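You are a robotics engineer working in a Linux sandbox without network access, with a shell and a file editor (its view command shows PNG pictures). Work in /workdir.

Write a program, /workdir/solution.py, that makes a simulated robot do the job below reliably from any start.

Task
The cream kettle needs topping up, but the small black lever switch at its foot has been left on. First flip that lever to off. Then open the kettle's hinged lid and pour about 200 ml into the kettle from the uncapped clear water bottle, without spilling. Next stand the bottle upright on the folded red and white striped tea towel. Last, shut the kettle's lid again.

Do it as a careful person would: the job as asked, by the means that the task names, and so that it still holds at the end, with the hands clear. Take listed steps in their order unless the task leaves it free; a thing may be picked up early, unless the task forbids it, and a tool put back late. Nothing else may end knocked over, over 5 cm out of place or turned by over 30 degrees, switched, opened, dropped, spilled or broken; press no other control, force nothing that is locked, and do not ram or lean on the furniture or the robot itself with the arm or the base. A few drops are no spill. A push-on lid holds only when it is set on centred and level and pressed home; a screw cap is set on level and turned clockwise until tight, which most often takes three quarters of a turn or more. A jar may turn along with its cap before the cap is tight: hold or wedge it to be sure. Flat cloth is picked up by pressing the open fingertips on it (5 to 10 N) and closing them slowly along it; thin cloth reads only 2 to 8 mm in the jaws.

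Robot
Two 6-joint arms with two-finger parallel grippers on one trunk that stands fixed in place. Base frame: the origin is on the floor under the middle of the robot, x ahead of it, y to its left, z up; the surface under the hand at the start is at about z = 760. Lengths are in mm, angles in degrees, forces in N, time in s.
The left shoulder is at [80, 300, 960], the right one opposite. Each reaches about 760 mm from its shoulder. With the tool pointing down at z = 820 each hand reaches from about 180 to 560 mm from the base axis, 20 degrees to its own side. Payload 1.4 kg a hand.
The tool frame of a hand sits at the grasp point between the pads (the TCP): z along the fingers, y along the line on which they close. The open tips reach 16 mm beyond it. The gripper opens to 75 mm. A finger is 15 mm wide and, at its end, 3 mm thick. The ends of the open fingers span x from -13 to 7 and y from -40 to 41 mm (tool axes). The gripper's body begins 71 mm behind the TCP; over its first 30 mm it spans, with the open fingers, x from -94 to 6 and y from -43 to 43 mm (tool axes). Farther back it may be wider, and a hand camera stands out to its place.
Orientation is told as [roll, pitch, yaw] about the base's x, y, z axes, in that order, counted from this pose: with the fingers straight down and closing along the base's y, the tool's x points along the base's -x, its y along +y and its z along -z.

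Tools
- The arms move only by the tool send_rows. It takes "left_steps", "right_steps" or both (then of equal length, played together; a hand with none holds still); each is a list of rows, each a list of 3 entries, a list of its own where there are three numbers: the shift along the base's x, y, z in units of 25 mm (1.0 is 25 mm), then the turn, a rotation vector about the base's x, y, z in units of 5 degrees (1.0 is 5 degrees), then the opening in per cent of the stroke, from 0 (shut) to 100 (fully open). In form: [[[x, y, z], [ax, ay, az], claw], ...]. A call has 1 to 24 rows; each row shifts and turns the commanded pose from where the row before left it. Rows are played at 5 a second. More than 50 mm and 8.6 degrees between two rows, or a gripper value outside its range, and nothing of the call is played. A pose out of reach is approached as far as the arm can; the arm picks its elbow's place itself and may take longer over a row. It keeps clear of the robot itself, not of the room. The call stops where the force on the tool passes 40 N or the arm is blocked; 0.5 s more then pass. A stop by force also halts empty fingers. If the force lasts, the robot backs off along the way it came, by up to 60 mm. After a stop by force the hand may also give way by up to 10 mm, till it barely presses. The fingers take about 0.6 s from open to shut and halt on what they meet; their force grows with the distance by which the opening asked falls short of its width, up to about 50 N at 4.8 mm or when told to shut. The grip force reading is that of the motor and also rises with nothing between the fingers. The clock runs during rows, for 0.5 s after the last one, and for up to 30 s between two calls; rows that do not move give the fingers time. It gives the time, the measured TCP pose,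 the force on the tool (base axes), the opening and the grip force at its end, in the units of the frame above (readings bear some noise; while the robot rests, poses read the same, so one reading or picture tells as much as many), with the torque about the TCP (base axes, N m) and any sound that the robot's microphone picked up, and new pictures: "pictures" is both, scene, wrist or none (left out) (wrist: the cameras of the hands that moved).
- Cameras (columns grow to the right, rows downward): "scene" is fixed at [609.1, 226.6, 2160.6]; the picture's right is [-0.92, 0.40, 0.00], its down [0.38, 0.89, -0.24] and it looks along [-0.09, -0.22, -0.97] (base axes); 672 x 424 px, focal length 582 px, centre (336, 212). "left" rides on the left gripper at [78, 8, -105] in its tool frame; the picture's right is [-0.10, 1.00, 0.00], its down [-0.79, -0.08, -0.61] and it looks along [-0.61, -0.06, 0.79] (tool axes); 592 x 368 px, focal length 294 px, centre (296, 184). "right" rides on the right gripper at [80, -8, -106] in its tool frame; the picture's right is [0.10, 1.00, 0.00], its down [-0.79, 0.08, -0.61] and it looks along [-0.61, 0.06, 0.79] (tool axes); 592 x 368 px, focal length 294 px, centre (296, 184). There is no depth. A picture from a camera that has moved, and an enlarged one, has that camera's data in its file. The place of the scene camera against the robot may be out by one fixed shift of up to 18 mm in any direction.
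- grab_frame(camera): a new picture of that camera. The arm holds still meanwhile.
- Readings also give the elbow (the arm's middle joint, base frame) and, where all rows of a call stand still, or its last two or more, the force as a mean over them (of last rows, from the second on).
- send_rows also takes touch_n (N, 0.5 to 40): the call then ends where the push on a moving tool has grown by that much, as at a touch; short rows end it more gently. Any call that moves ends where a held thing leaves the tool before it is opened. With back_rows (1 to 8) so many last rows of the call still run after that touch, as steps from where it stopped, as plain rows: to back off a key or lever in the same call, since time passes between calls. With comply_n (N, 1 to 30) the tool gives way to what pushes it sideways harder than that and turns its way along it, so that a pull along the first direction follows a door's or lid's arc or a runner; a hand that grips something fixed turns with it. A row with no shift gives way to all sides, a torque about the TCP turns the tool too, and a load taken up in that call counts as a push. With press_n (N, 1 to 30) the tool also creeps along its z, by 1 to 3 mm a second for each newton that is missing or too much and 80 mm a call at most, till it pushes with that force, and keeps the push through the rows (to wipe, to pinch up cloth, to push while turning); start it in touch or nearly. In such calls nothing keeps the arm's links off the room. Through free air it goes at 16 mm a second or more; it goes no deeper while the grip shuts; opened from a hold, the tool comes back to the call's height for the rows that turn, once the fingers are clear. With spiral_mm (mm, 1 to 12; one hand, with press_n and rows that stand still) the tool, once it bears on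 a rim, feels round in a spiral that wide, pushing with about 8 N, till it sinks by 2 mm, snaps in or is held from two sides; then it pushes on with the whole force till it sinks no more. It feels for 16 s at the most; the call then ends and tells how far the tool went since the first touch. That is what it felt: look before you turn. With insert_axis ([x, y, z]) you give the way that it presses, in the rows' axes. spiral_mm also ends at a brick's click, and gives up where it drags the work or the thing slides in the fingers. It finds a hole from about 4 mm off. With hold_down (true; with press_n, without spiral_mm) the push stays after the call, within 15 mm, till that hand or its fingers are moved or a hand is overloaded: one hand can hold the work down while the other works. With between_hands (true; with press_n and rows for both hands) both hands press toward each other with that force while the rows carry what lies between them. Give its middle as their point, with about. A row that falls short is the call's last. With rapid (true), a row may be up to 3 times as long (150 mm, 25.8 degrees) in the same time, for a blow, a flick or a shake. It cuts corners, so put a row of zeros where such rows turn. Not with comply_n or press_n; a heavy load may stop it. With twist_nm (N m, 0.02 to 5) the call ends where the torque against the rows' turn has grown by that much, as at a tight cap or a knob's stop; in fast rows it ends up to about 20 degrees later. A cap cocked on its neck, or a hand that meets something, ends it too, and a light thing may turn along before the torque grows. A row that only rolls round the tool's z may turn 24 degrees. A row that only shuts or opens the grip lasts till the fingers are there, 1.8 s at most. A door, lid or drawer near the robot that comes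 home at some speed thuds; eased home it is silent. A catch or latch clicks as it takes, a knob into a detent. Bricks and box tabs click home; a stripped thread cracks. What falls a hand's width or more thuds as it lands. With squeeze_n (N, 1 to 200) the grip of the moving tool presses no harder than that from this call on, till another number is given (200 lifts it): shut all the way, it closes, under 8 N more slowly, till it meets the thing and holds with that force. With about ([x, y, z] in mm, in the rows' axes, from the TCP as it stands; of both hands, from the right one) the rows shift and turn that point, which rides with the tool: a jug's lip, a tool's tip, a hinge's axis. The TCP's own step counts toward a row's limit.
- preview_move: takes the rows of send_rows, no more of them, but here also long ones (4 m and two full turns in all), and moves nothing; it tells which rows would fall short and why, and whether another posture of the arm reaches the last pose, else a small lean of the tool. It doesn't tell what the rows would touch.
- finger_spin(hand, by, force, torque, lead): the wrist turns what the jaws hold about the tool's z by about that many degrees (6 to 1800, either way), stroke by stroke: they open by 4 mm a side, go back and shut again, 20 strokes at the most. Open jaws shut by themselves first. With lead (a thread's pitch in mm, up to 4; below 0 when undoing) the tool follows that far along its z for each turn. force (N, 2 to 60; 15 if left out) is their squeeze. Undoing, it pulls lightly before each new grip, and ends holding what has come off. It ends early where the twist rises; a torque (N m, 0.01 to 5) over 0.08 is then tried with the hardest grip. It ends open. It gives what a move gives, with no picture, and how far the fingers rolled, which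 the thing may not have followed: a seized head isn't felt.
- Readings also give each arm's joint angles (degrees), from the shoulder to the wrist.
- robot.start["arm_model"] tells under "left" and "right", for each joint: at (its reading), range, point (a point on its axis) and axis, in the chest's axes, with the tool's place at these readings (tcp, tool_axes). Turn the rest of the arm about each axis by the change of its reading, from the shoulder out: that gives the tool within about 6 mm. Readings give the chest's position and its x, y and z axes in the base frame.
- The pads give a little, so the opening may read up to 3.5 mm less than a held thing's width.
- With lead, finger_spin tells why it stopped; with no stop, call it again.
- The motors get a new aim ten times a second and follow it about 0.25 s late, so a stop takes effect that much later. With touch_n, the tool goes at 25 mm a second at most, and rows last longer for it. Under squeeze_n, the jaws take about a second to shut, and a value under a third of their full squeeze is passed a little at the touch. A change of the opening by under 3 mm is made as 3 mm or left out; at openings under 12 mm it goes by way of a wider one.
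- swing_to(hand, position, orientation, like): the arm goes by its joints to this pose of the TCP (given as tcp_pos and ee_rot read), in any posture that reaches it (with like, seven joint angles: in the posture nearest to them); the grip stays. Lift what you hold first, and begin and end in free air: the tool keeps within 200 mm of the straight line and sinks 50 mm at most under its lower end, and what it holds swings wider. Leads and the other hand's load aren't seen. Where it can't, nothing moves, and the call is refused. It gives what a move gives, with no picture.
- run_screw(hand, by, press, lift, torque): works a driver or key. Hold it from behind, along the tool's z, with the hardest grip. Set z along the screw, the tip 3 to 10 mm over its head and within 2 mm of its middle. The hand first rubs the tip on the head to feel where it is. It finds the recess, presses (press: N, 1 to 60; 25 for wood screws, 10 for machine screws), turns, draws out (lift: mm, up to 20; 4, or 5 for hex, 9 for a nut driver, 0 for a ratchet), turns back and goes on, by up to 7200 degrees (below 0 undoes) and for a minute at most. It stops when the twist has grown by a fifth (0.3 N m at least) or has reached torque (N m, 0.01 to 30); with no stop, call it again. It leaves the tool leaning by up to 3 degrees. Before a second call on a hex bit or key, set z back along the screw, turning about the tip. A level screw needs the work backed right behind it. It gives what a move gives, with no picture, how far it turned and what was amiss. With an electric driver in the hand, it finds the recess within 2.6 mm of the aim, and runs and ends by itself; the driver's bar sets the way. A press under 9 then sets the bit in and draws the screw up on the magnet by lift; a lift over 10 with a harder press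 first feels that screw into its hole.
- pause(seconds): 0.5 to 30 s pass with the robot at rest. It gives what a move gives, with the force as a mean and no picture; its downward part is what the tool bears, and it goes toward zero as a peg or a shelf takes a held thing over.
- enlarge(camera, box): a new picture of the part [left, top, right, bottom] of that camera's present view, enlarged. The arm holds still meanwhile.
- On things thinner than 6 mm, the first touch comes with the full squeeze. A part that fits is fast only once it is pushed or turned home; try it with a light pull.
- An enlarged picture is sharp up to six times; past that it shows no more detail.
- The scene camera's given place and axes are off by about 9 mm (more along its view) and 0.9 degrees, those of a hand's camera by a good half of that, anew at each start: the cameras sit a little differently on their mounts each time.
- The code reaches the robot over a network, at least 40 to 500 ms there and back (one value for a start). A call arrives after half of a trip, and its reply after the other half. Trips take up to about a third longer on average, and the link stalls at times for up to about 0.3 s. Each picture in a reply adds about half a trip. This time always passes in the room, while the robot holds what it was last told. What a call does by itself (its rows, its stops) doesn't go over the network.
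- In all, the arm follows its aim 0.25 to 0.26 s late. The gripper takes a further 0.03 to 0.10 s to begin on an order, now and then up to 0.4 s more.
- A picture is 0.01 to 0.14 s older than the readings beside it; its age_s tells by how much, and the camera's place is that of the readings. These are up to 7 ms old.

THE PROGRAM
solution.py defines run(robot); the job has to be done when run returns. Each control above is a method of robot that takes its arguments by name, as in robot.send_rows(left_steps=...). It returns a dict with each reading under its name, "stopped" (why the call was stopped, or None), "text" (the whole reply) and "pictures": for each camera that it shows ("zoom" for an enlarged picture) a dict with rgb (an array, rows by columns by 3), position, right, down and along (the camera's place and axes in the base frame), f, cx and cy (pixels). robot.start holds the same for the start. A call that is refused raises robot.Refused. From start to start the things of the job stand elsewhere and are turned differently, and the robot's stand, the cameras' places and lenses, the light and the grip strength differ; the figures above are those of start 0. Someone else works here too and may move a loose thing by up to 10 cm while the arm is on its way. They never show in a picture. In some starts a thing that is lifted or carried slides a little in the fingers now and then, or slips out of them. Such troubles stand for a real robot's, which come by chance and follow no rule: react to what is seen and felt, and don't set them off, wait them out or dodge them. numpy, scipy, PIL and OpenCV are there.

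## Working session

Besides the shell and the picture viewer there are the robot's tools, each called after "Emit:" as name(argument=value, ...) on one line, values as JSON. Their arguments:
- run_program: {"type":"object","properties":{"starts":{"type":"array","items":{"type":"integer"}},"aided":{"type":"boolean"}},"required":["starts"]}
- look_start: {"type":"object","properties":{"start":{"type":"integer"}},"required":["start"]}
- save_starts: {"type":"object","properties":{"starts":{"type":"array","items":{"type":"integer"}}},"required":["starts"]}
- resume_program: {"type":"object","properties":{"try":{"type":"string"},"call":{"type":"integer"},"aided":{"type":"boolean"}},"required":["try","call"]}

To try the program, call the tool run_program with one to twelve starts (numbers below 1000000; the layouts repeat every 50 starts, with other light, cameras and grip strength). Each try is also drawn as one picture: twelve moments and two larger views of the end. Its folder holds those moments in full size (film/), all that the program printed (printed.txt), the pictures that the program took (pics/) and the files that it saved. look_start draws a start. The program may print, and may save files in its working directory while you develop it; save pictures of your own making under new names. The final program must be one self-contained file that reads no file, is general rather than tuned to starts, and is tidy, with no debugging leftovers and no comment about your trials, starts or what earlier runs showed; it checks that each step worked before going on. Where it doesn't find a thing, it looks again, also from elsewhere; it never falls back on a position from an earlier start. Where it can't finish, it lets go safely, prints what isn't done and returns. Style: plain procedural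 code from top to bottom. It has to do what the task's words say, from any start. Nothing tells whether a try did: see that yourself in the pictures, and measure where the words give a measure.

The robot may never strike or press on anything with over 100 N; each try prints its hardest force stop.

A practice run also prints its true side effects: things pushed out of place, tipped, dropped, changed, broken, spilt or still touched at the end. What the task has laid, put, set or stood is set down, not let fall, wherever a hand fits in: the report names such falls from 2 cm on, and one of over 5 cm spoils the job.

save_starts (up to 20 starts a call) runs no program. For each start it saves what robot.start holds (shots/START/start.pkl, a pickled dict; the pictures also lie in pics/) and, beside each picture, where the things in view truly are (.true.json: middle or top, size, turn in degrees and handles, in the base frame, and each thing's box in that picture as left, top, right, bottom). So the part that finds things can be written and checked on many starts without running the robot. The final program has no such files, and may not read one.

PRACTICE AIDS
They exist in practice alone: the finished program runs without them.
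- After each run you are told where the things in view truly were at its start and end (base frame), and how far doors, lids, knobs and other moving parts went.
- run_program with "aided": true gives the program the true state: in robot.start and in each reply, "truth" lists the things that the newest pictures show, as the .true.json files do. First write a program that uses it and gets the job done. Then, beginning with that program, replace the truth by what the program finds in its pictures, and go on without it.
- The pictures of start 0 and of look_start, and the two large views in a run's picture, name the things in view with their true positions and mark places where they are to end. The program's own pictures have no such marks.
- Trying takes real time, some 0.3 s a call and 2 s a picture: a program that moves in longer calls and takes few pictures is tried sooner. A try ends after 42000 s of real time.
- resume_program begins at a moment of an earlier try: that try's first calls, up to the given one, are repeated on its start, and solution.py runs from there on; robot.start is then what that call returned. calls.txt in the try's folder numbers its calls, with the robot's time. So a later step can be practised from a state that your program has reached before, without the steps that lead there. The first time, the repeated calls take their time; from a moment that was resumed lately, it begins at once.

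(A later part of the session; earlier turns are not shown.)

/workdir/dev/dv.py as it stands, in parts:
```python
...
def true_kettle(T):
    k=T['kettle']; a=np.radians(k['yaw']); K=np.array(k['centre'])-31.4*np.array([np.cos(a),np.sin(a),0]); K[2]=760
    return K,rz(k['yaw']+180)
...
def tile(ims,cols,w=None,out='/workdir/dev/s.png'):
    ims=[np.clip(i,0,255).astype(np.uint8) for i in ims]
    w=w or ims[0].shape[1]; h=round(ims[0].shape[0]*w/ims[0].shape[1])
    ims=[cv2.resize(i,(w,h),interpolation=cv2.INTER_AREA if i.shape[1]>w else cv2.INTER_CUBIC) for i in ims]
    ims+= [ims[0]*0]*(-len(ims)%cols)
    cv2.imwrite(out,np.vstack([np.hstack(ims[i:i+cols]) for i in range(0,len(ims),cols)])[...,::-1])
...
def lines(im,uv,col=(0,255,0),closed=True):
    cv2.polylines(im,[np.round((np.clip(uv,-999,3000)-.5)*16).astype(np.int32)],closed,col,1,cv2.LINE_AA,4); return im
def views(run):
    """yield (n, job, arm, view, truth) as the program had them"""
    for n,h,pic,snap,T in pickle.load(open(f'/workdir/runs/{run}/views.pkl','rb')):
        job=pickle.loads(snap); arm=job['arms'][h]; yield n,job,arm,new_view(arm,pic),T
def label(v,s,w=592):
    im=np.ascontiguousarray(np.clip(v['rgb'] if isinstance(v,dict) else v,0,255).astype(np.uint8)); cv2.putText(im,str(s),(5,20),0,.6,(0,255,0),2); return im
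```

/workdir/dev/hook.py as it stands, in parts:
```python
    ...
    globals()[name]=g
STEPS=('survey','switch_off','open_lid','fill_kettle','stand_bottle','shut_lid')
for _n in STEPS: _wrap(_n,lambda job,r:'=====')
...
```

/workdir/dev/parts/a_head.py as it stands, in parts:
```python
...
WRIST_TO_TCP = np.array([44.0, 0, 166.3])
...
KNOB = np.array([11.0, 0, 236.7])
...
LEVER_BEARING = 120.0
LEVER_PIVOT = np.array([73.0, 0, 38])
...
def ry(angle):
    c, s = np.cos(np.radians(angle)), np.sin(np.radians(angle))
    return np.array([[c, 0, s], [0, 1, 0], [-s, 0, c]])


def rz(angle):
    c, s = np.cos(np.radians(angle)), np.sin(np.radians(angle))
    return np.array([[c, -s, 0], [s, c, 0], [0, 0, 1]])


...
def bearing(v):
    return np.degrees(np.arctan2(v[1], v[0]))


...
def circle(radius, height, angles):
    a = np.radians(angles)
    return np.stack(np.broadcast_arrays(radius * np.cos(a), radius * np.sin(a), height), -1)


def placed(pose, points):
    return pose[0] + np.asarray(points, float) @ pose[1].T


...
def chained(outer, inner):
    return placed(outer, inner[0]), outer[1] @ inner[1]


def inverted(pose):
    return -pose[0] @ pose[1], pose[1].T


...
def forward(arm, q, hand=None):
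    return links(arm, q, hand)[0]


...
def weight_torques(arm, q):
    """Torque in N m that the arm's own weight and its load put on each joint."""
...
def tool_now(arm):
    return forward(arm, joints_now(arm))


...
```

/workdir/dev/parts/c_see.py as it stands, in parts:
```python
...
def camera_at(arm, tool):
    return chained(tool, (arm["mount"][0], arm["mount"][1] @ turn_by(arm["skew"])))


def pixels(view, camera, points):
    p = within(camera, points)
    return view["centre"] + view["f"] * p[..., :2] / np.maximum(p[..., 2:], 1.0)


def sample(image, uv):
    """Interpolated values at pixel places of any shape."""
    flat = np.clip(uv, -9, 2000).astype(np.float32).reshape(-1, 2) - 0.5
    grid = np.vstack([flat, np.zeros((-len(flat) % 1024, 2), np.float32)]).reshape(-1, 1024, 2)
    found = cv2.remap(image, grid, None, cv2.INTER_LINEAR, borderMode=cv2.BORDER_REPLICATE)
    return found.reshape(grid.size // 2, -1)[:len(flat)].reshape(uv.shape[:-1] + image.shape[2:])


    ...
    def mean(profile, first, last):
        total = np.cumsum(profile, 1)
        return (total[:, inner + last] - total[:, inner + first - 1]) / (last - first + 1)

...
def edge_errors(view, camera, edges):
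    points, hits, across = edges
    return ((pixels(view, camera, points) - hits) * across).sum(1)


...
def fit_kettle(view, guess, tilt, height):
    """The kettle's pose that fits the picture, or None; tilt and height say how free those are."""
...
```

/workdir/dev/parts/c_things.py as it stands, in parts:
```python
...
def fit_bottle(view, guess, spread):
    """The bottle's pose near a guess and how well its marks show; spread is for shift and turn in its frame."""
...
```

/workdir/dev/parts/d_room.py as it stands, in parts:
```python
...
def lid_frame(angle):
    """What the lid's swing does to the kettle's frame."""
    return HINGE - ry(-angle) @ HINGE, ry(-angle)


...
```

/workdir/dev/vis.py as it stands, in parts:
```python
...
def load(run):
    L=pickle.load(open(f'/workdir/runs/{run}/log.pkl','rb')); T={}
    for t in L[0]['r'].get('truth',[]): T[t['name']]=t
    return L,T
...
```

```bash
cd /workdir/dev; cat > t20.py <<'EOF'
from dv import *
ims=[]
around=np.arange(0,360,10)
def outl(im,job,v,pts,col):
    uv=pixels(v,v['camera'],placed(job['kettle'],pts)); lines(im,cv2.convexHull(uv.astype(np.float32))[:,0],col)
for n,job,arm,v,T in views('022_start12'):
    im=label(v,f"{n}{arm['hand'][0]}")
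    if n==207:
        paddle = np.array(list(itertools.product((24, 57), (-13, 13), (-3.5, 3.5))))
        for a,c in((0,(0,255,0)),(14,(255,0,0))): outl(im,job,v,(LEVER_PIVOT + paddle @ ry(a).T) @ rz(LEVER_BEARING).T,c)
        ims.append(im)
    if n in(214,239,260):
        disc = np.vstack([circle(61, 213, around), circle(58, 218, around), circle(35, 224, around)]); disc[:, 0] = np.minimum(disc[:, 0], 48)
        knob = KNOB + np.vstack([circle(12, 0, around), circle(8, 5, around), circle(6, -12, around)])
        for p in(disc,knob): outl(im,job,v,placed(lid_frame(T['kettle lid']['now']),p),(0,255,0))
        ims.append(im)
    if 41<n<75 and len(ims)<5: ims.append(im); print(n,v['camera'][0],pixels(v,v['camera'],np.array([500,289,958.])))
tile(ims,3,592)
EOF
python3 t20.py
```

```text
43 [ 188.9 -301.1 1061.7] [314.5 214. ]
45 [ 262.4 -354.1 1059.1] [282.2 210.8]
46 [ 262.4 -354.1 1059.1] [171.6 364.4]
49 [ 151.   208.2 1060.7] [684.7 106.4]
50 [ 151.   208.2 1060.7] [1133.8  186.7]
```

View /workdir/dev/s.png

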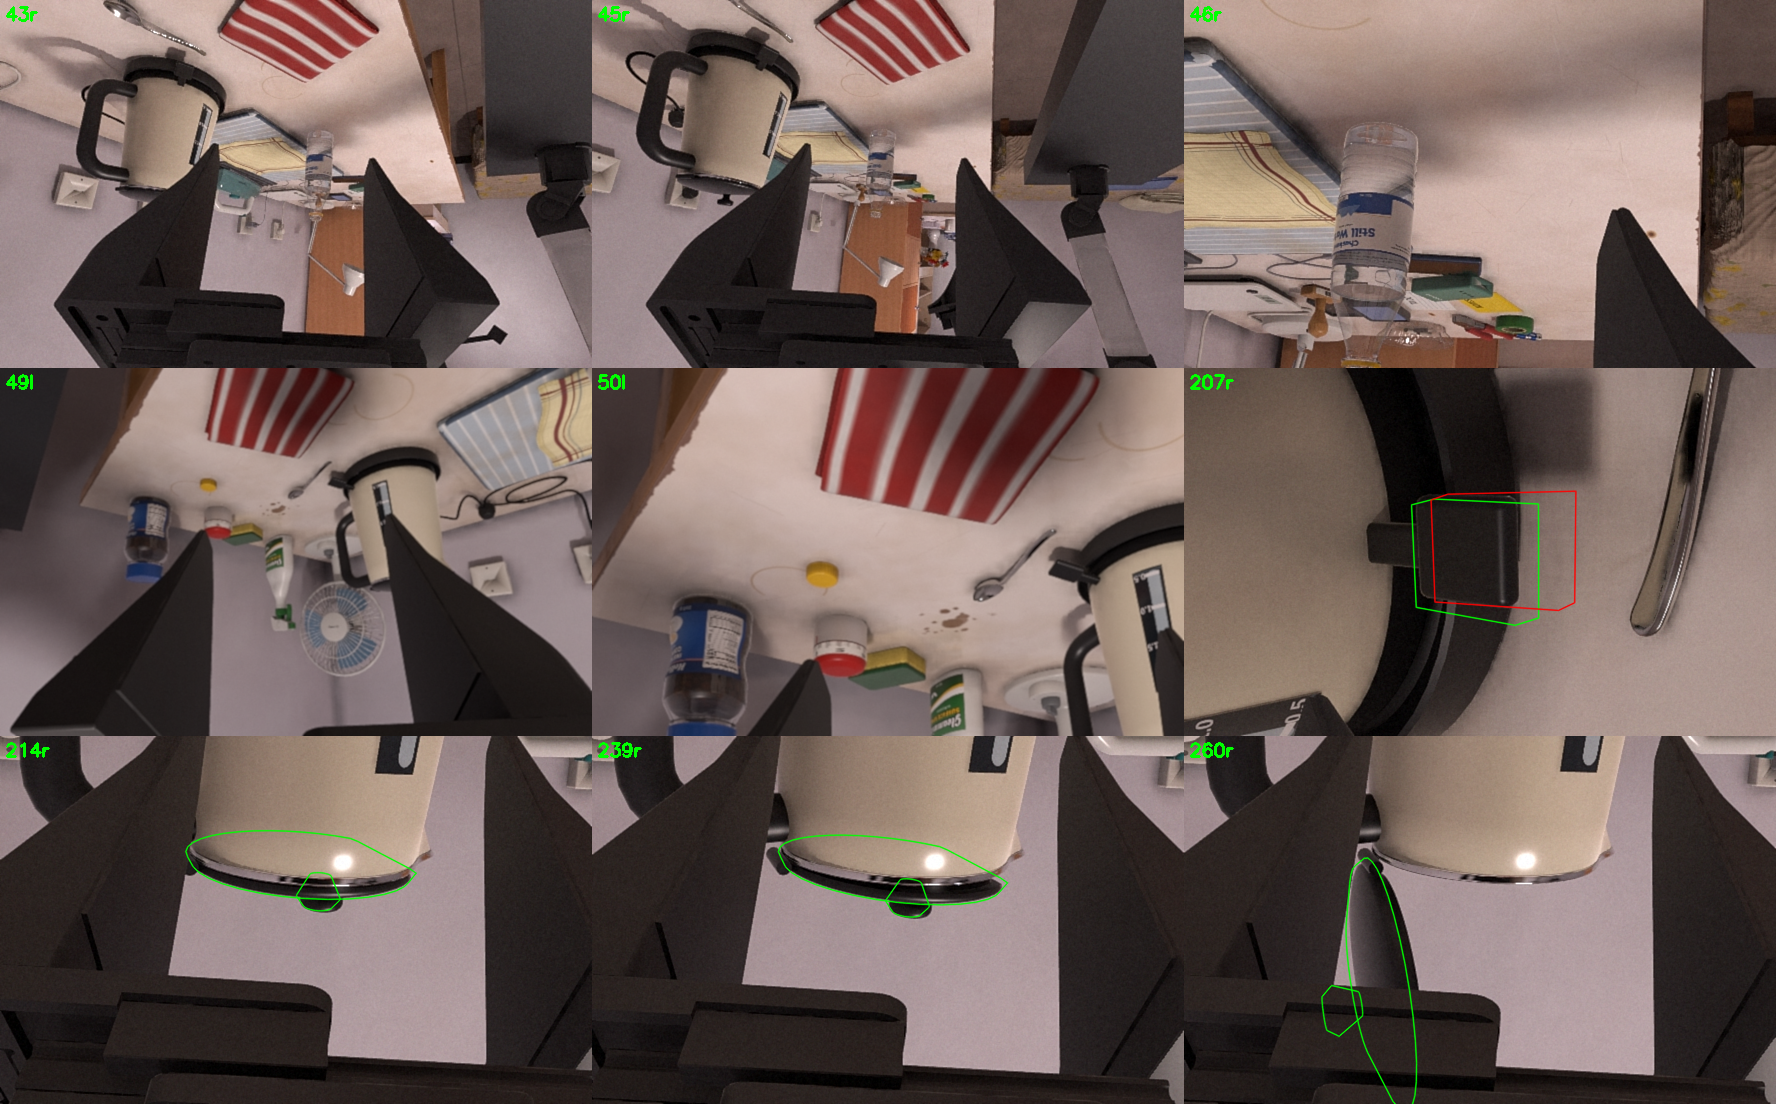

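```bash
cd /workdir/dev; cat > t21.py <<'EOF'
from dv import *
B=np.array([497.2,300,760]); ims=[]
for n,job,arm,v,T in views('022_start12'):
    if 6<n<112:
        uv=pixels(v,v['camera'],B+[[0,0,198],[0,0,64]]); vis=sample(v['free'],uv)
        if vis.max()>0.5:
            p,sh=fit_bottle(v,(B,rz(bearing(B-v['camera'][0]))),[20,6,3,.5,.5,0])
            u=uv[0].round().astype(int); w=v['yellow'][max(u[1]-8,0):u[1]+8,max(u[0]-8,0):u[0]+8]
            print(n,arm['hand'][0],round(v['f']),v['camera'][0].round(),vis.round(),(p[0]-B).round(),(sh*100).round(),'maxyellow',round(float(w.max()),2) if w.size else None)
EOF
python3 t21.py
```

```text
10 l 294 [ 164.  378. 1055.] [1. 0.] [ 15. -21.   7.] [52. 19.  4. 42.] maxyellow 0.17
22 l 294 [ 281.  286. 1140.] [0. 1.] [ -8. -14.   1.] [ 0.  8.  4. 84.] maxyellow -0.02
25 r 294 [ 153. -209. 1149.] [0. 1.] [-12. -28.  -1.] [ 0.  3.  3. 21.] maxyellow 0.4
33 r 294 [ 237. -408. 1151.] [1. 1.] [0. 9. 0.] [  0.  18.   3. 100.] maxyellow 0.2
37 r 294 [ 510. -300. 1237.] [0. 1.] [-1.  5.  0.] [ 0. 19. -0. 97.] maxyellow 0.29
39 r 294 [ 168. -368. 1153.] [1. 1.] [-7.  9. -0.] [ 0. 17.  3. 93.] maxyellow 0.23
43 r 294 [ 189. -301. 1062.] [1. 1.] [1. 2. 0.] [ 6. 22.  4. 84.] maxyellow 0.34
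45 r 294 [ 262. -354. 1059.] [1. 1.] [-1.  3. -0.] [-0. 23.  3. 94.] maxyellow 0.3
46 r 866 [ 262. -354. 1059.] [0. 1.] [ 2.  7. -3.] [38. 28. 14. 71.] maxyellow 0.9
57 r 294 [ 205.  -49. 1060.] [0. 1.] [-4.  0. -0.] [ 0. 21.  3. 87.] maxyellow 0.35
58 r 712 [ 205.  -49. 1060.] [0. 1.] [-3.  3. -3.] [ 0. 30. 19. 56.] maxyellow 0.29
60 r 294 [ 320.  -38. 1061.] [1. 1.] [-5. -1. -5.] [27. 22.  3. 88.] maxyellow 0.44
61 r 675 [ 320.  -38. 1061.] [1. 1.] [-5. -1. -5.] [81. 20. 16. 73.] maxyellow 0.2
64 l 294 [ 150.  393. 1150.] [1. 1.] [-13.   0.   0.] [35.  5.  4. 57.] maxyellow 0.59
66 l 735 [ 150.  393. 1150.] [1. 1.] [-14.   1.   1.] [62. 18. 14. 53.] maxyellow 0.2
69 l 294 [ 154.  208. 1150.] [1. 1.] [-15.  -4.  -1.] [34.  4.  2. 70.] maxyellow 0.24
70 l 751 [ 154.  208. 1150.] [1. 1.] [-15.  -3.   0.] [59. 19.  8. 74.] maxyellow 0.35
96 l 294 [ 262.  246. 1061.] [1. 0.] [ 3.  1. -1.] [77.  0. -6. 58.] maxyellow 0.99
97 l 461 [ 262.  246. 1061.] [1. 0.] [4. 2. 0.] [88.  0. -3. 68.] maxyellow 1.14
100 l 294 [ 210.  151. 1061.] [1. 1.] [-3.  3.  2.] [63. 25.  1. 78.] maxyellow 0.73
101 l 555 [ 210.  151. 1061.] [1. 1.] [-5.  2.  2.] [63. 24. 14. 80.] maxyellow 1.24
106 r 294 [ 378. -115. 1061.] [0. 1.] [-3. -2. -1.] [ 0. 23.  3. 96.] maxyellow 0.44
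107 r 636 [ 378. -115. 1061.] [0. 1.] [-2.  2. -4.] [ 0. 21. 11. 85.] maxyellow 0.24
109 r 294 [ 244.   20. 1060.] [1. 1.] [-0. -0. -3.] [23. 21.  3. 82.] maxyellow 0.51
110 r 686 [ 244.   20. 1060.] [1. 1.] [-0. -1. -3.] [65. 26. 12. 75.] maxyellow 0.15
```

```bash
cd /workdir/dev; cat > t22.py <<'EOF'
from dv import *
run=sys.argv[1]; last=int(sys.argv[2])
V={'left':[],'right':[]}
job0=pickle.loads(pickle.load(open(f'/workdir/runs/{run}/snaps.pkl','rb'))['switch_off'][1])
for n,job,arm,v,T in views(run):
    if n<=last and v['f']<330:
        a=job0['arms'][arm['hand']]; a2=dict(a,read=arm['read'],slack=arm['slack']); v['camera']=camera_at(a2,tool_now(a2))
        if fit_kettle(v,job0['kettle'],1,8) is not None and v['share']>.75: V[arm['hand']].append(v)
        TT=T
KT=true_kettle(TT); print('true',KT[0],'fit',job0['kettle'][0],[len(v) for v in V.values()])
spread = np.r_[1.2, 2, 2, 2.5, 2.5, 4, 1e-3, 0.08, 0.1, 0.3, 0.3, 0.3, 0.4, 0.4, 0.4, 1.5, 1, 2.5]
for h,vs in V.items():
    arm=job0['arms'][h]; print(h,'mount',arm['mount'][0],'tcp',arm['tcp']-WRIST_TO_TCP,'skew',arm['skew'],'flex',arm['flex']*10)
    for v in vs: v['weight']=weight_torques(arm,v['read'])
    for free in (1e-3,30):
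        def err(x):
            own=x[3:]*spread; arm.update(skew=own[12:15],tcp=WRIST_TO_TCP+own[15:]); K=(KT[0]+[x[0]*free,x[1]*free,0],KT[1]@rz(x[2]))
            return np.concatenate([edge_errors(v,chained(inverted(K),camera_at(arm,forward(arm,v['read']+own[:6]+own[6:12]*v['weight']))),v['edges']) for v in vs])
        r=least_squares(lambda x:np.r_[err(x)/3,x],np.zeros(21)); print('  free',free,'rms %.3f cost %.1f'%(np.sqrt(np.mean(err(r.x)**2)),2*r.cost),'K',r.x[:3]*[free,free,1],'off',(r.x[3:]*spread)[:6],'tcp',(r.x[3:]*spread)[15:])
EOF
python3 t22.py 022_start12 186
```

```text
true [650.   -9.6 760. ] fit [649.8  12.5 760.3] [16, 16]
left mount [ 70.5   7.  -87.5] tcp [-0.9 -0.3 -0.8] skew [ 0.1 -0.1  0.1] flex [ 0.   0.3  0.3  2.1  2.6 -0.2]
  free 0.001 rms 1.474 cost 385.3 K [-0.  0.  2.] off [ 0.9  1.6 -1.9  3.  -0.8 -1.7] tcp [-2.4  0.   2.8]
  free 30 rms 1.041 cost 193.1 K [-18.9  -7.1   0.4] off [-0.3 -0.5 -0.   3.5 -1.1 -1.4] tcp [-1.3 -0.3 -1.9]
right mount [  81.9   -7.  -108.3] tcp [-1.1  1.1 -0.4] skew [ 0.  -0.2 -0.7] flex [-0.   0.5 -0.2  2.   3.2  0.2]
  free 0.001 rms 1.036 cost 200.9 K [0. 0. 1.] off [ 1.7 -1.6  1.2 -2.5 -2.7 -3.8] tcp [ 0.6  0.4 -4.4]
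  free 30 rms 0.788 cost 116.6 K [15.2 -9.9 -0. ] off [ 0.4 -0.3 -0.4 -2.7 -2.9 -4. ] tcp [-0.2  0.7 -1.4]
```

```bash
cd /workdir/dev; ls; wc -l parts/*.py; cat parts/a_head.py parts/b_move.py
```

```text
__pycache__
all.pkl
build.py
cal2.pkl
dry.txt
dv.py
efit.py
efit2.py
feas.py
hh.pkl
hook.py
kfit.py
kin.py
kmodel.py
kv.pkl
layouts.pkl
lib.py
mkjob.py
ov.py
ov0.png
ov1.png
ov2.png
ov3.png
ov4.png
parts
parts_ctx3
s.png
sheet.py
t.py
t10.py
t11.py
t12.py
t13.py
t14.py
t15.py
t16.py
t17.py
t18.py
t19.py
t2.py
t20.py
t21.py
t22.py
t3.py
t4.py
t5.py
t6.py
t7.py
t8.py
t9.py
vis.py
  264 parts/a_head.py
   91 parts/b_move.py
  312 parts/c_see.py
   94 parts/c_things.py
  232 parts/d_room.py
   66 parts/e_lever.py
  119 parts/f_lid.py
  237 parts/g_carry.py
   40 parts/h_run.py
 1455 total
"""Switch the kettle off, top it up from the bottle, stand the bottle on the towel, shut the lid.

Lengths are in mm and angles in degrees. Everything is found with the two hand cameras.
"""
import itertools

import cv2
import numpy as np
from scipy.optimize import least_squares
from scipy.spatial.transform import Rotation

TABLE = 760.0
UP = np.array([0.0, 0.0, 1.0])
NO_PUSH = np.zeros(3)

# The arms
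SIDES = {"left": 1.0, "right": -1.0}
LOWEST = np.array([-148.0, -88, 2, -88, -88, -118])
HIGHEST = np.array([148.0, 118, 175, 88, 88, 118])
FRICTION_LAG = np.array([0.18, 0.43, 0.42, 0.34, 0.26, 0.29])
STIFFNESS = np.radians([80.0, 80, 80, 12, 12, 12])
BACKLASH = np.array([0.12, 0.06, 0.02, 0.02, 0.02, 0.0])
WRIST_TO_TCP = np.array([44.0, 0, 166.3])
TOOL_DOWN = np.diag([-1.0, 1, -1])
TOOL_AHEAD = np.array([[0.0, 0, 1], [0, 1, 0], [-1, 0, 0]])
STROKE = 75.0

# The kettle, from the middle of its foot, with x toward the spout
RIM = 212.0
HINGE = np.array([-62.0, 0, 214])
KNOB = np.array([11.0, 0, 236.7])
LID_OPEN = 82.0
LEVER_BEARING = 120.0
LEVER_PIVOT = np.array([73.0, 0, 38])
LEVER_ON = 14.0
HOOK_GAP = 46.0
KNOB_GAP = 42.0

# The bottle, from the middle of its foot, and the towel
RING = 198.0
LIP = np.array([12.0, 0, 213])
BOTTLE_NEAR = 75.0
GRIPS = ((12, 102, 0), (20, 92, 2), (6, 112, 3), (28, 85, 5))  # pitch, height, cost
TOWEL_TOP = 17.0

# Pouring, in grams or ml: what the bottle holds back at each tilt follows from its shape
WANTED = 200.0
BOTTLE_MASS = 58.0
HELD_BACK = (21, 43, 76, 116, 205, 297, 341, 381, 412, 434, 450, 473, 487, 497)
AT_TILT = (97, 95, 93, 91, 87, 83, 81, 79, 77, 75, 73, 69, 65, 59)
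STILL_RUNNING = 30.0


class Unfinished(Exception):
    """The job cannot go on."""


class Slipped(Unfinished):
    """The bottle has left the hand."""


# ---------------------------------------------------------------- geometry

def rx(angle):
    c, s = np.cos(np.radians(angle)), np.sin(np.radians(angle))
    return np.array([[1, 0, 0], [0, c, -s], [0, s, c]])


def ry(angle):
    c, s = np.cos(np.radians(angle)), np.sin(np.radians(angle))
    return np.array([[c, 0, s], [0, 1, 0], [-s, 0, c]])


def rz(angle):
    c, s = np.cos(np.radians(angle)), np.sin(np.radians(angle))
    return np.array([[c, -s, 0], [s, c, 0], [0, 0, 1]])


def turn_by(vector):
    return Rotation.from_rotvec(np.radians(vector)).as_matrix()


def turn_of(matrix):
    return np.degrees(Rotation.from_matrix(matrix).as_rotvec())


def length(v):
    return np.linalg.norm(v, axis=-1)


def unit(v):
    return v / (length(v)[..., None] + 1e-9)


def bearing(v):
    return np.degrees(np.arctan2(v[1], v[0]))


def wrapped(angle):
    return (angle + 180) % 360 - 180


def pointing(heading, pitch, roll=0.0):
    """Tool axes with the fingers along a heading, pitched below the level."""
    return rz(heading) @ ry(pitch) @ TOOL_AHEAD @ rz(roll)


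def circle(radius, height, angles):
    a = np.radians(angles)
    return np.stack(np.broadcast_arrays(radius * np.cos(a), radius * np.sin(a), height), -1)


def placed(pose, points):
    return pose[0] + np.asarray(points, float) @ pose[1].T


def within(pose, points):
    return (np.asarray(points, float) - pose[0]) @ pose[1]


def chained(outer, inner):
    return placed(outer, inner[0]), outer[1] @ inner[1]


def inverted(pose):
    return -pose[0] @ pose[1], pose[1].T


def shifted(pose, by):
    return pose[0] + by, pose[1]


def backed(pose, distance):
    return pose[0] - distance * pose[1][:, 2], pose[1]


def between(start, end, count):
    turn = turn_of(end[1] @ start[1].T)
    return [(start[0] + t * (end[0] - start[0]), turn_by(t * turn) @ start[1])
            for t in np.linspace(0, 1, count + 1)[1:]]


# ---------------------------------------------------------------- arm model

def links(arm, q, hand=None):
    """The tool's pose, and the places of shoulder, elbow and the two wrist joints.

    hand is the way from the wrist to the TCP; without it, the way that was measured is taken.
    """
    swing = rz(q[0])
    shoulder = arm["root"] + 20 * swing[:, 0]
    elbow = shoulder + swing @ ry(q[1]) @ [0, 0, 264.0]
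    wrist = elbow + swing @ ry(q[1] + q[2] - 90) @ [245, 0, 60.0]
    bent = swing @ ry(q[1] + q[2] + q[3] - 90)
    palm = wrist + 74 * bent[:, 0]
    axes = bent @ rz(q[4]) @ TOOL_AHEAD @ rz(q[5])
    return (palm + axes @ (arm["tcp"] if hand is None else hand), axes), (shoulder, elbow, wrist, palm)


def forward(arm, q, hand=None):
    return links(arm, q, hand)[0]


def inverse(arm, pose, hand=None):
    """Joint angles for a tool pose; None where it is out of reach."""
    palm = pose[0] - pose[1] @ (arm["tcp"] if hand is None else hand) - arm["root"]
    swing = bearing(palm)
    axes = rz(-swing) @ pose[1]
    sideways = np.degrees(np.arcsin(np.clip(axes[1, 2], -1, 1)))
    pitch = bearing([axes[0, 2], -axes[2, 2]])
    roll = bearing((pointing(0, pitch) @ rx(-sideways)).T @ axes[:, 0])
    out = np.hypot(palm[0], palm[1]) - 20 - 74 * np.cos(np.radians(pitch))
    up = palm[2] + 74 * np.sin(np.radians(pitch))
    forearm = np.hypot(245, 60)
    cosine = (out ** 2 + up ** 2 - 264 ** 2 - forearm ** 2) / (2 * 264 * forearm)
    if abs(cosine) > 1:
        return None
    bend = np.arccos(cosine)
    lean = bearing([up, out]) - bearing([264 + forearm * cosine, forearm * np.sin(bend)])
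    elbow = np.degrees(bend) + bearing([245, 60])
    return np.array([swing, lean, elbow, pitch + 90 - lean - elbow, sideways, roll])


def leeway(q):
    """Degrees to the nearest joint limit or to the stretched elbow."""
    if q is None:
        return -99.0
    return min((q - LOWEST).min(), (HIGHEST - q).min(), (q[2] - 22) / 2)


def joint_axes(arm, q):
    (_, axes), (_, elbow, wrist, palm) = links(arm, q)
    across = rz(q[0])[:, 1]
    lines = np.array([UP, across, across, across, np.cross(unit(palm - wrist), across), axes[:, 2]])
    return lines, np.array([arm["root"], arm["root"] + 20 * rz(q[0])[:, 0], elbow, wrist, palm, palm])


def weight_torques(arm, q):
    """Torque in N m that the arm's own weight and its load put on each joint."""
    (tcp, axes), (shoulder, elbow, wrist, palm) = links(arm, q)
    lines, pivots = joint_axes(arm, q)
    masses = np.array([1.3, 1.0, 0.45, 0.4, 0.75, arm["load"]])
    places = np.array([(shoulder + elbow) / 2, (elbow + wrist) / 2, palm, palm + 20 * axes[:, 2],
                       palm + axes @ [15, 0, 80], tcp])
    carried = np.array([1, 2, 3, 4, 5, 5]) >= np.arange(6)[:, None]
    moments = (carried * masses) @ places - (carried @ masses)[:, None] * pivots
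    return (np.cross(moments, -9.81e-3 * UP) * lines).sum(1)


def give_under(arm, q, force, point):
    """How far the joints must be commanded beyond q for the hand to push with a force at a point."""
    lines, pivots = joint_axes(arm, q)
    return (np.cross((point - pivots) / 1000, force) * lines).sum(1) / STIFFNESS


def give_to_load(arm, q, load):
    return give_under(arm, q, 9.81 * load * UP, forward(arm, q)[0])


def misreading(arm, q):
    """How far the joints truly lie from their readings."""
    return arm["offsets"] + arm["flex"] * weight_torques(arm, q)


def joints_now(arm):
    return arm["read"] + misreading(arm, arm["read"]) + arm["slack"]


def tool_now(arm):
    return forward(arm, joints_now(arm))


def read_pose(reply, hand):
    axes = Rotation.from_euler("xyz", reply[hand + "_ee_rot"], degrees=True).as_matrix()
    return np.array(reply[hand + "_tcp_pos"], float), axes @ TOOL_DOWN


def camera_axes(picture):
    u, _, v = np.linalg.svd(np.array([picture["right"], picture["down"], picture["along"]]).T)
    return u @ v


def new_arm(robot, hand):
    tool = read_pose(robot.start, hand)
    picture = robot.start["pictures"][hand]
    arm = dict(hand=hand, side=SIDES[hand], root=np.array([60, 300 * SIDES[hand], 960.0]),
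               tcp=WRIST_TO_TCP, aim=tool, sag=np.zeros(6), way=np.zeros(6), extra=np.zeros(6),
               opening=STROKE, load=0.0, hold=None,
               offsets=np.zeros(6), flex=np.zeros(6), slack=np.zeros(6), skew=np.zeros(3), views=[],
               mount=chained(inverted(tool), (np.array(picture["position"]), camera_axes(picture))),
               brightest=picture["rgb"].max(2), tint=None)
    take_readings(arm, robot.start)
    return arm


def take_readings(arm, reply):
    hand = arm["hand"]
    read = inverse(arm, read_pose(reply, hand), WRIST_TO_TCP)
    moved = read - arm.get("read", read)
    arm["slack"] = np.clip(arm["slack"] - moved * (abs(moved) > 0.1), -BACKLASH, BACKLASH)
    arm["read"] = read
    arm["gap"] = reply[hand + "_finger_gap"]
    arm["resting"] = arm_points(arm, joints_now(arm), arm["gap"], hold=arm["hold"])


# ---------------------------------------------------------------- moving

def send(job, arm, poses, **options):
    """Play commanded poses as rows. Returns why the call was stopped, or None."""
    rows, last = [], arm["aim"]
    for pose in poses:
        rows.append([((pose[0] - last[0]) / 25).tolist(), (turn_of(pose[1] @ last[1].T) / 5).tolist(),
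                     100 * arm["opening"] / STROKE])
        last = pose
    reply = job["robot"].send_rows(**{arm["hand"] + "_steps": rows}, **options)
    for each in job["arms"].values():
        take_readings(each, reply)
    job["clicked"] |= "click" in reply["text"]
    arm["aim"] = read_pose(reply, arm["hand"]) if reply["stopped"] else last
    if "out of reach" in reply["text"] and not reply["stopped"]:
        command = arm["read"] + arm["sag"] + give_to_load(arm, arm["read"], arm["load"])
        arm["aim"] = forward(arm, command, WRIST_TO_TCP)
        return "out of reach"
    return reply["stopped"]


def follow(job, arm, path, speed=40.0, push=None, load=None):
    """Move through true joint angles, easing in and out, with the commands ahead of the friction.

    speed is the longest row in mm. push is the force to end with where the hand is in touch with
    something; such a move learns nothing about the joints' sag. load is the mass that the hand bears
    at the end. Returns why the move was stopped, or None.
    """
    wanted = np.array([arm["read"]] + [q - misreading(arm, q) - arm["slack"] for q in path])
    ways, way = [arm["way"]], arm["way"]
    for step in np.diff(wanted, axis=0):
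        way = np.clip(way + step / 0.2, -1, 1)
        ways.append(way)
    commands = wanted + arm["sag"] + FRICTION_LAG * np.array(ways)
    loads = np.linspace(arm["load"], arm["load"] if load is None else load, len(commands))[1:]
    commands[1:] += [give_to_load(arm, q, mass) for q, mass in zip(path, loads)]
    arm["load"] = loads[-1]
    extra = np.zeros(6) if push is None else give_under(arm, path[-1], push, forward(arm, path[-1])[0])
    commands += np.linspace(arm["extra"], extra, len(commands))
    commands[0] = inverse(arm, arm["aim"], WRIST_TO_TCP)
    fine = np.array([a + t * (b - a) for a, b in zip(commands, commands[1:]) for t in (0, .25, .5, .75)]
                    + [commands[-1]])
    poses = [forward(arm, q) for q in fine]
    steps = [max(length(b[0] - a[0]), 5.8 * length(turn_of(b[1] @ a[1].T))) + 1e-6
             for a, b in zip(poses, poses[1:])]
    run = np.r_[0, np.cumsum(steps)]
    calls = int(np.ceil(1.5 * run[-1] / speed / 23))
    count = int(np.ceil(1.5 * run[-1] / speed / calls)) + 1
    t = np.arange(1, count + 1) / count
    for call in range(calls):
        marks = run[-1] * (call + t * t * (3 - 2 * t)) / calls
        rows = np.array([np.interp(marks, run, column) for column in fine.T]).T
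        stopped = send(job, arm, [forward(arm, q, WRIST_TO_TCP) for q in rows])
        if stopped:
            arm.update(sag=np.zeros(6), way=np.zeros(6), extra=np.zeros(6))
            return stopped
    arm["way"], arm["extra"] = way, extra
    if push is None:
        arm["sag"] = np.clip(arm["sag"] + 0.7 * (wanted[-1] - arm["read"]), -8, 8)
    return None


def solved(arm, poses):
    path = [inverse(arm, pose) for pose in poses]
    if min(map(leeway, path)) < -3:
        raise Unfinished("the %s arm cannot reach far enough" % arm["hand"])
    return path


def glide(job, arm, pose, speed=15.0, **options):
    """Move the tool in a straight line."""
    now = tool_now(arm)
    count = 1 + int(max(length(pose[0] - now[0]) / 15, length(turn_of(pose[1] @ now[1].T)) / 5))
    return follow(job, arm, solved(arm, between(now, pose, count)), speed, **options)


def reach(job, arm, pose, speed=10.0, tolerance=1.5):
    """Glide to a pose and correct until the tool rests there. Returns whether it came near."""
    for attempt in range(6):
        now = tool_now(arm)
        miss = max(length(pose[0] - now[0]), 2 * length(turn_of(pose[1] @ now[1].T)))
        if miss < tolerance or attempt == 5 or glide(job, arm, pose, speed if attempt == 0 else 6):
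            break
    return miss < tolerance + 4


def set_fingers(job, arm, opening, **options):
    arm["opening"] = opening
    send(job, arm, [arm["aim"]] * 4, **options)
```

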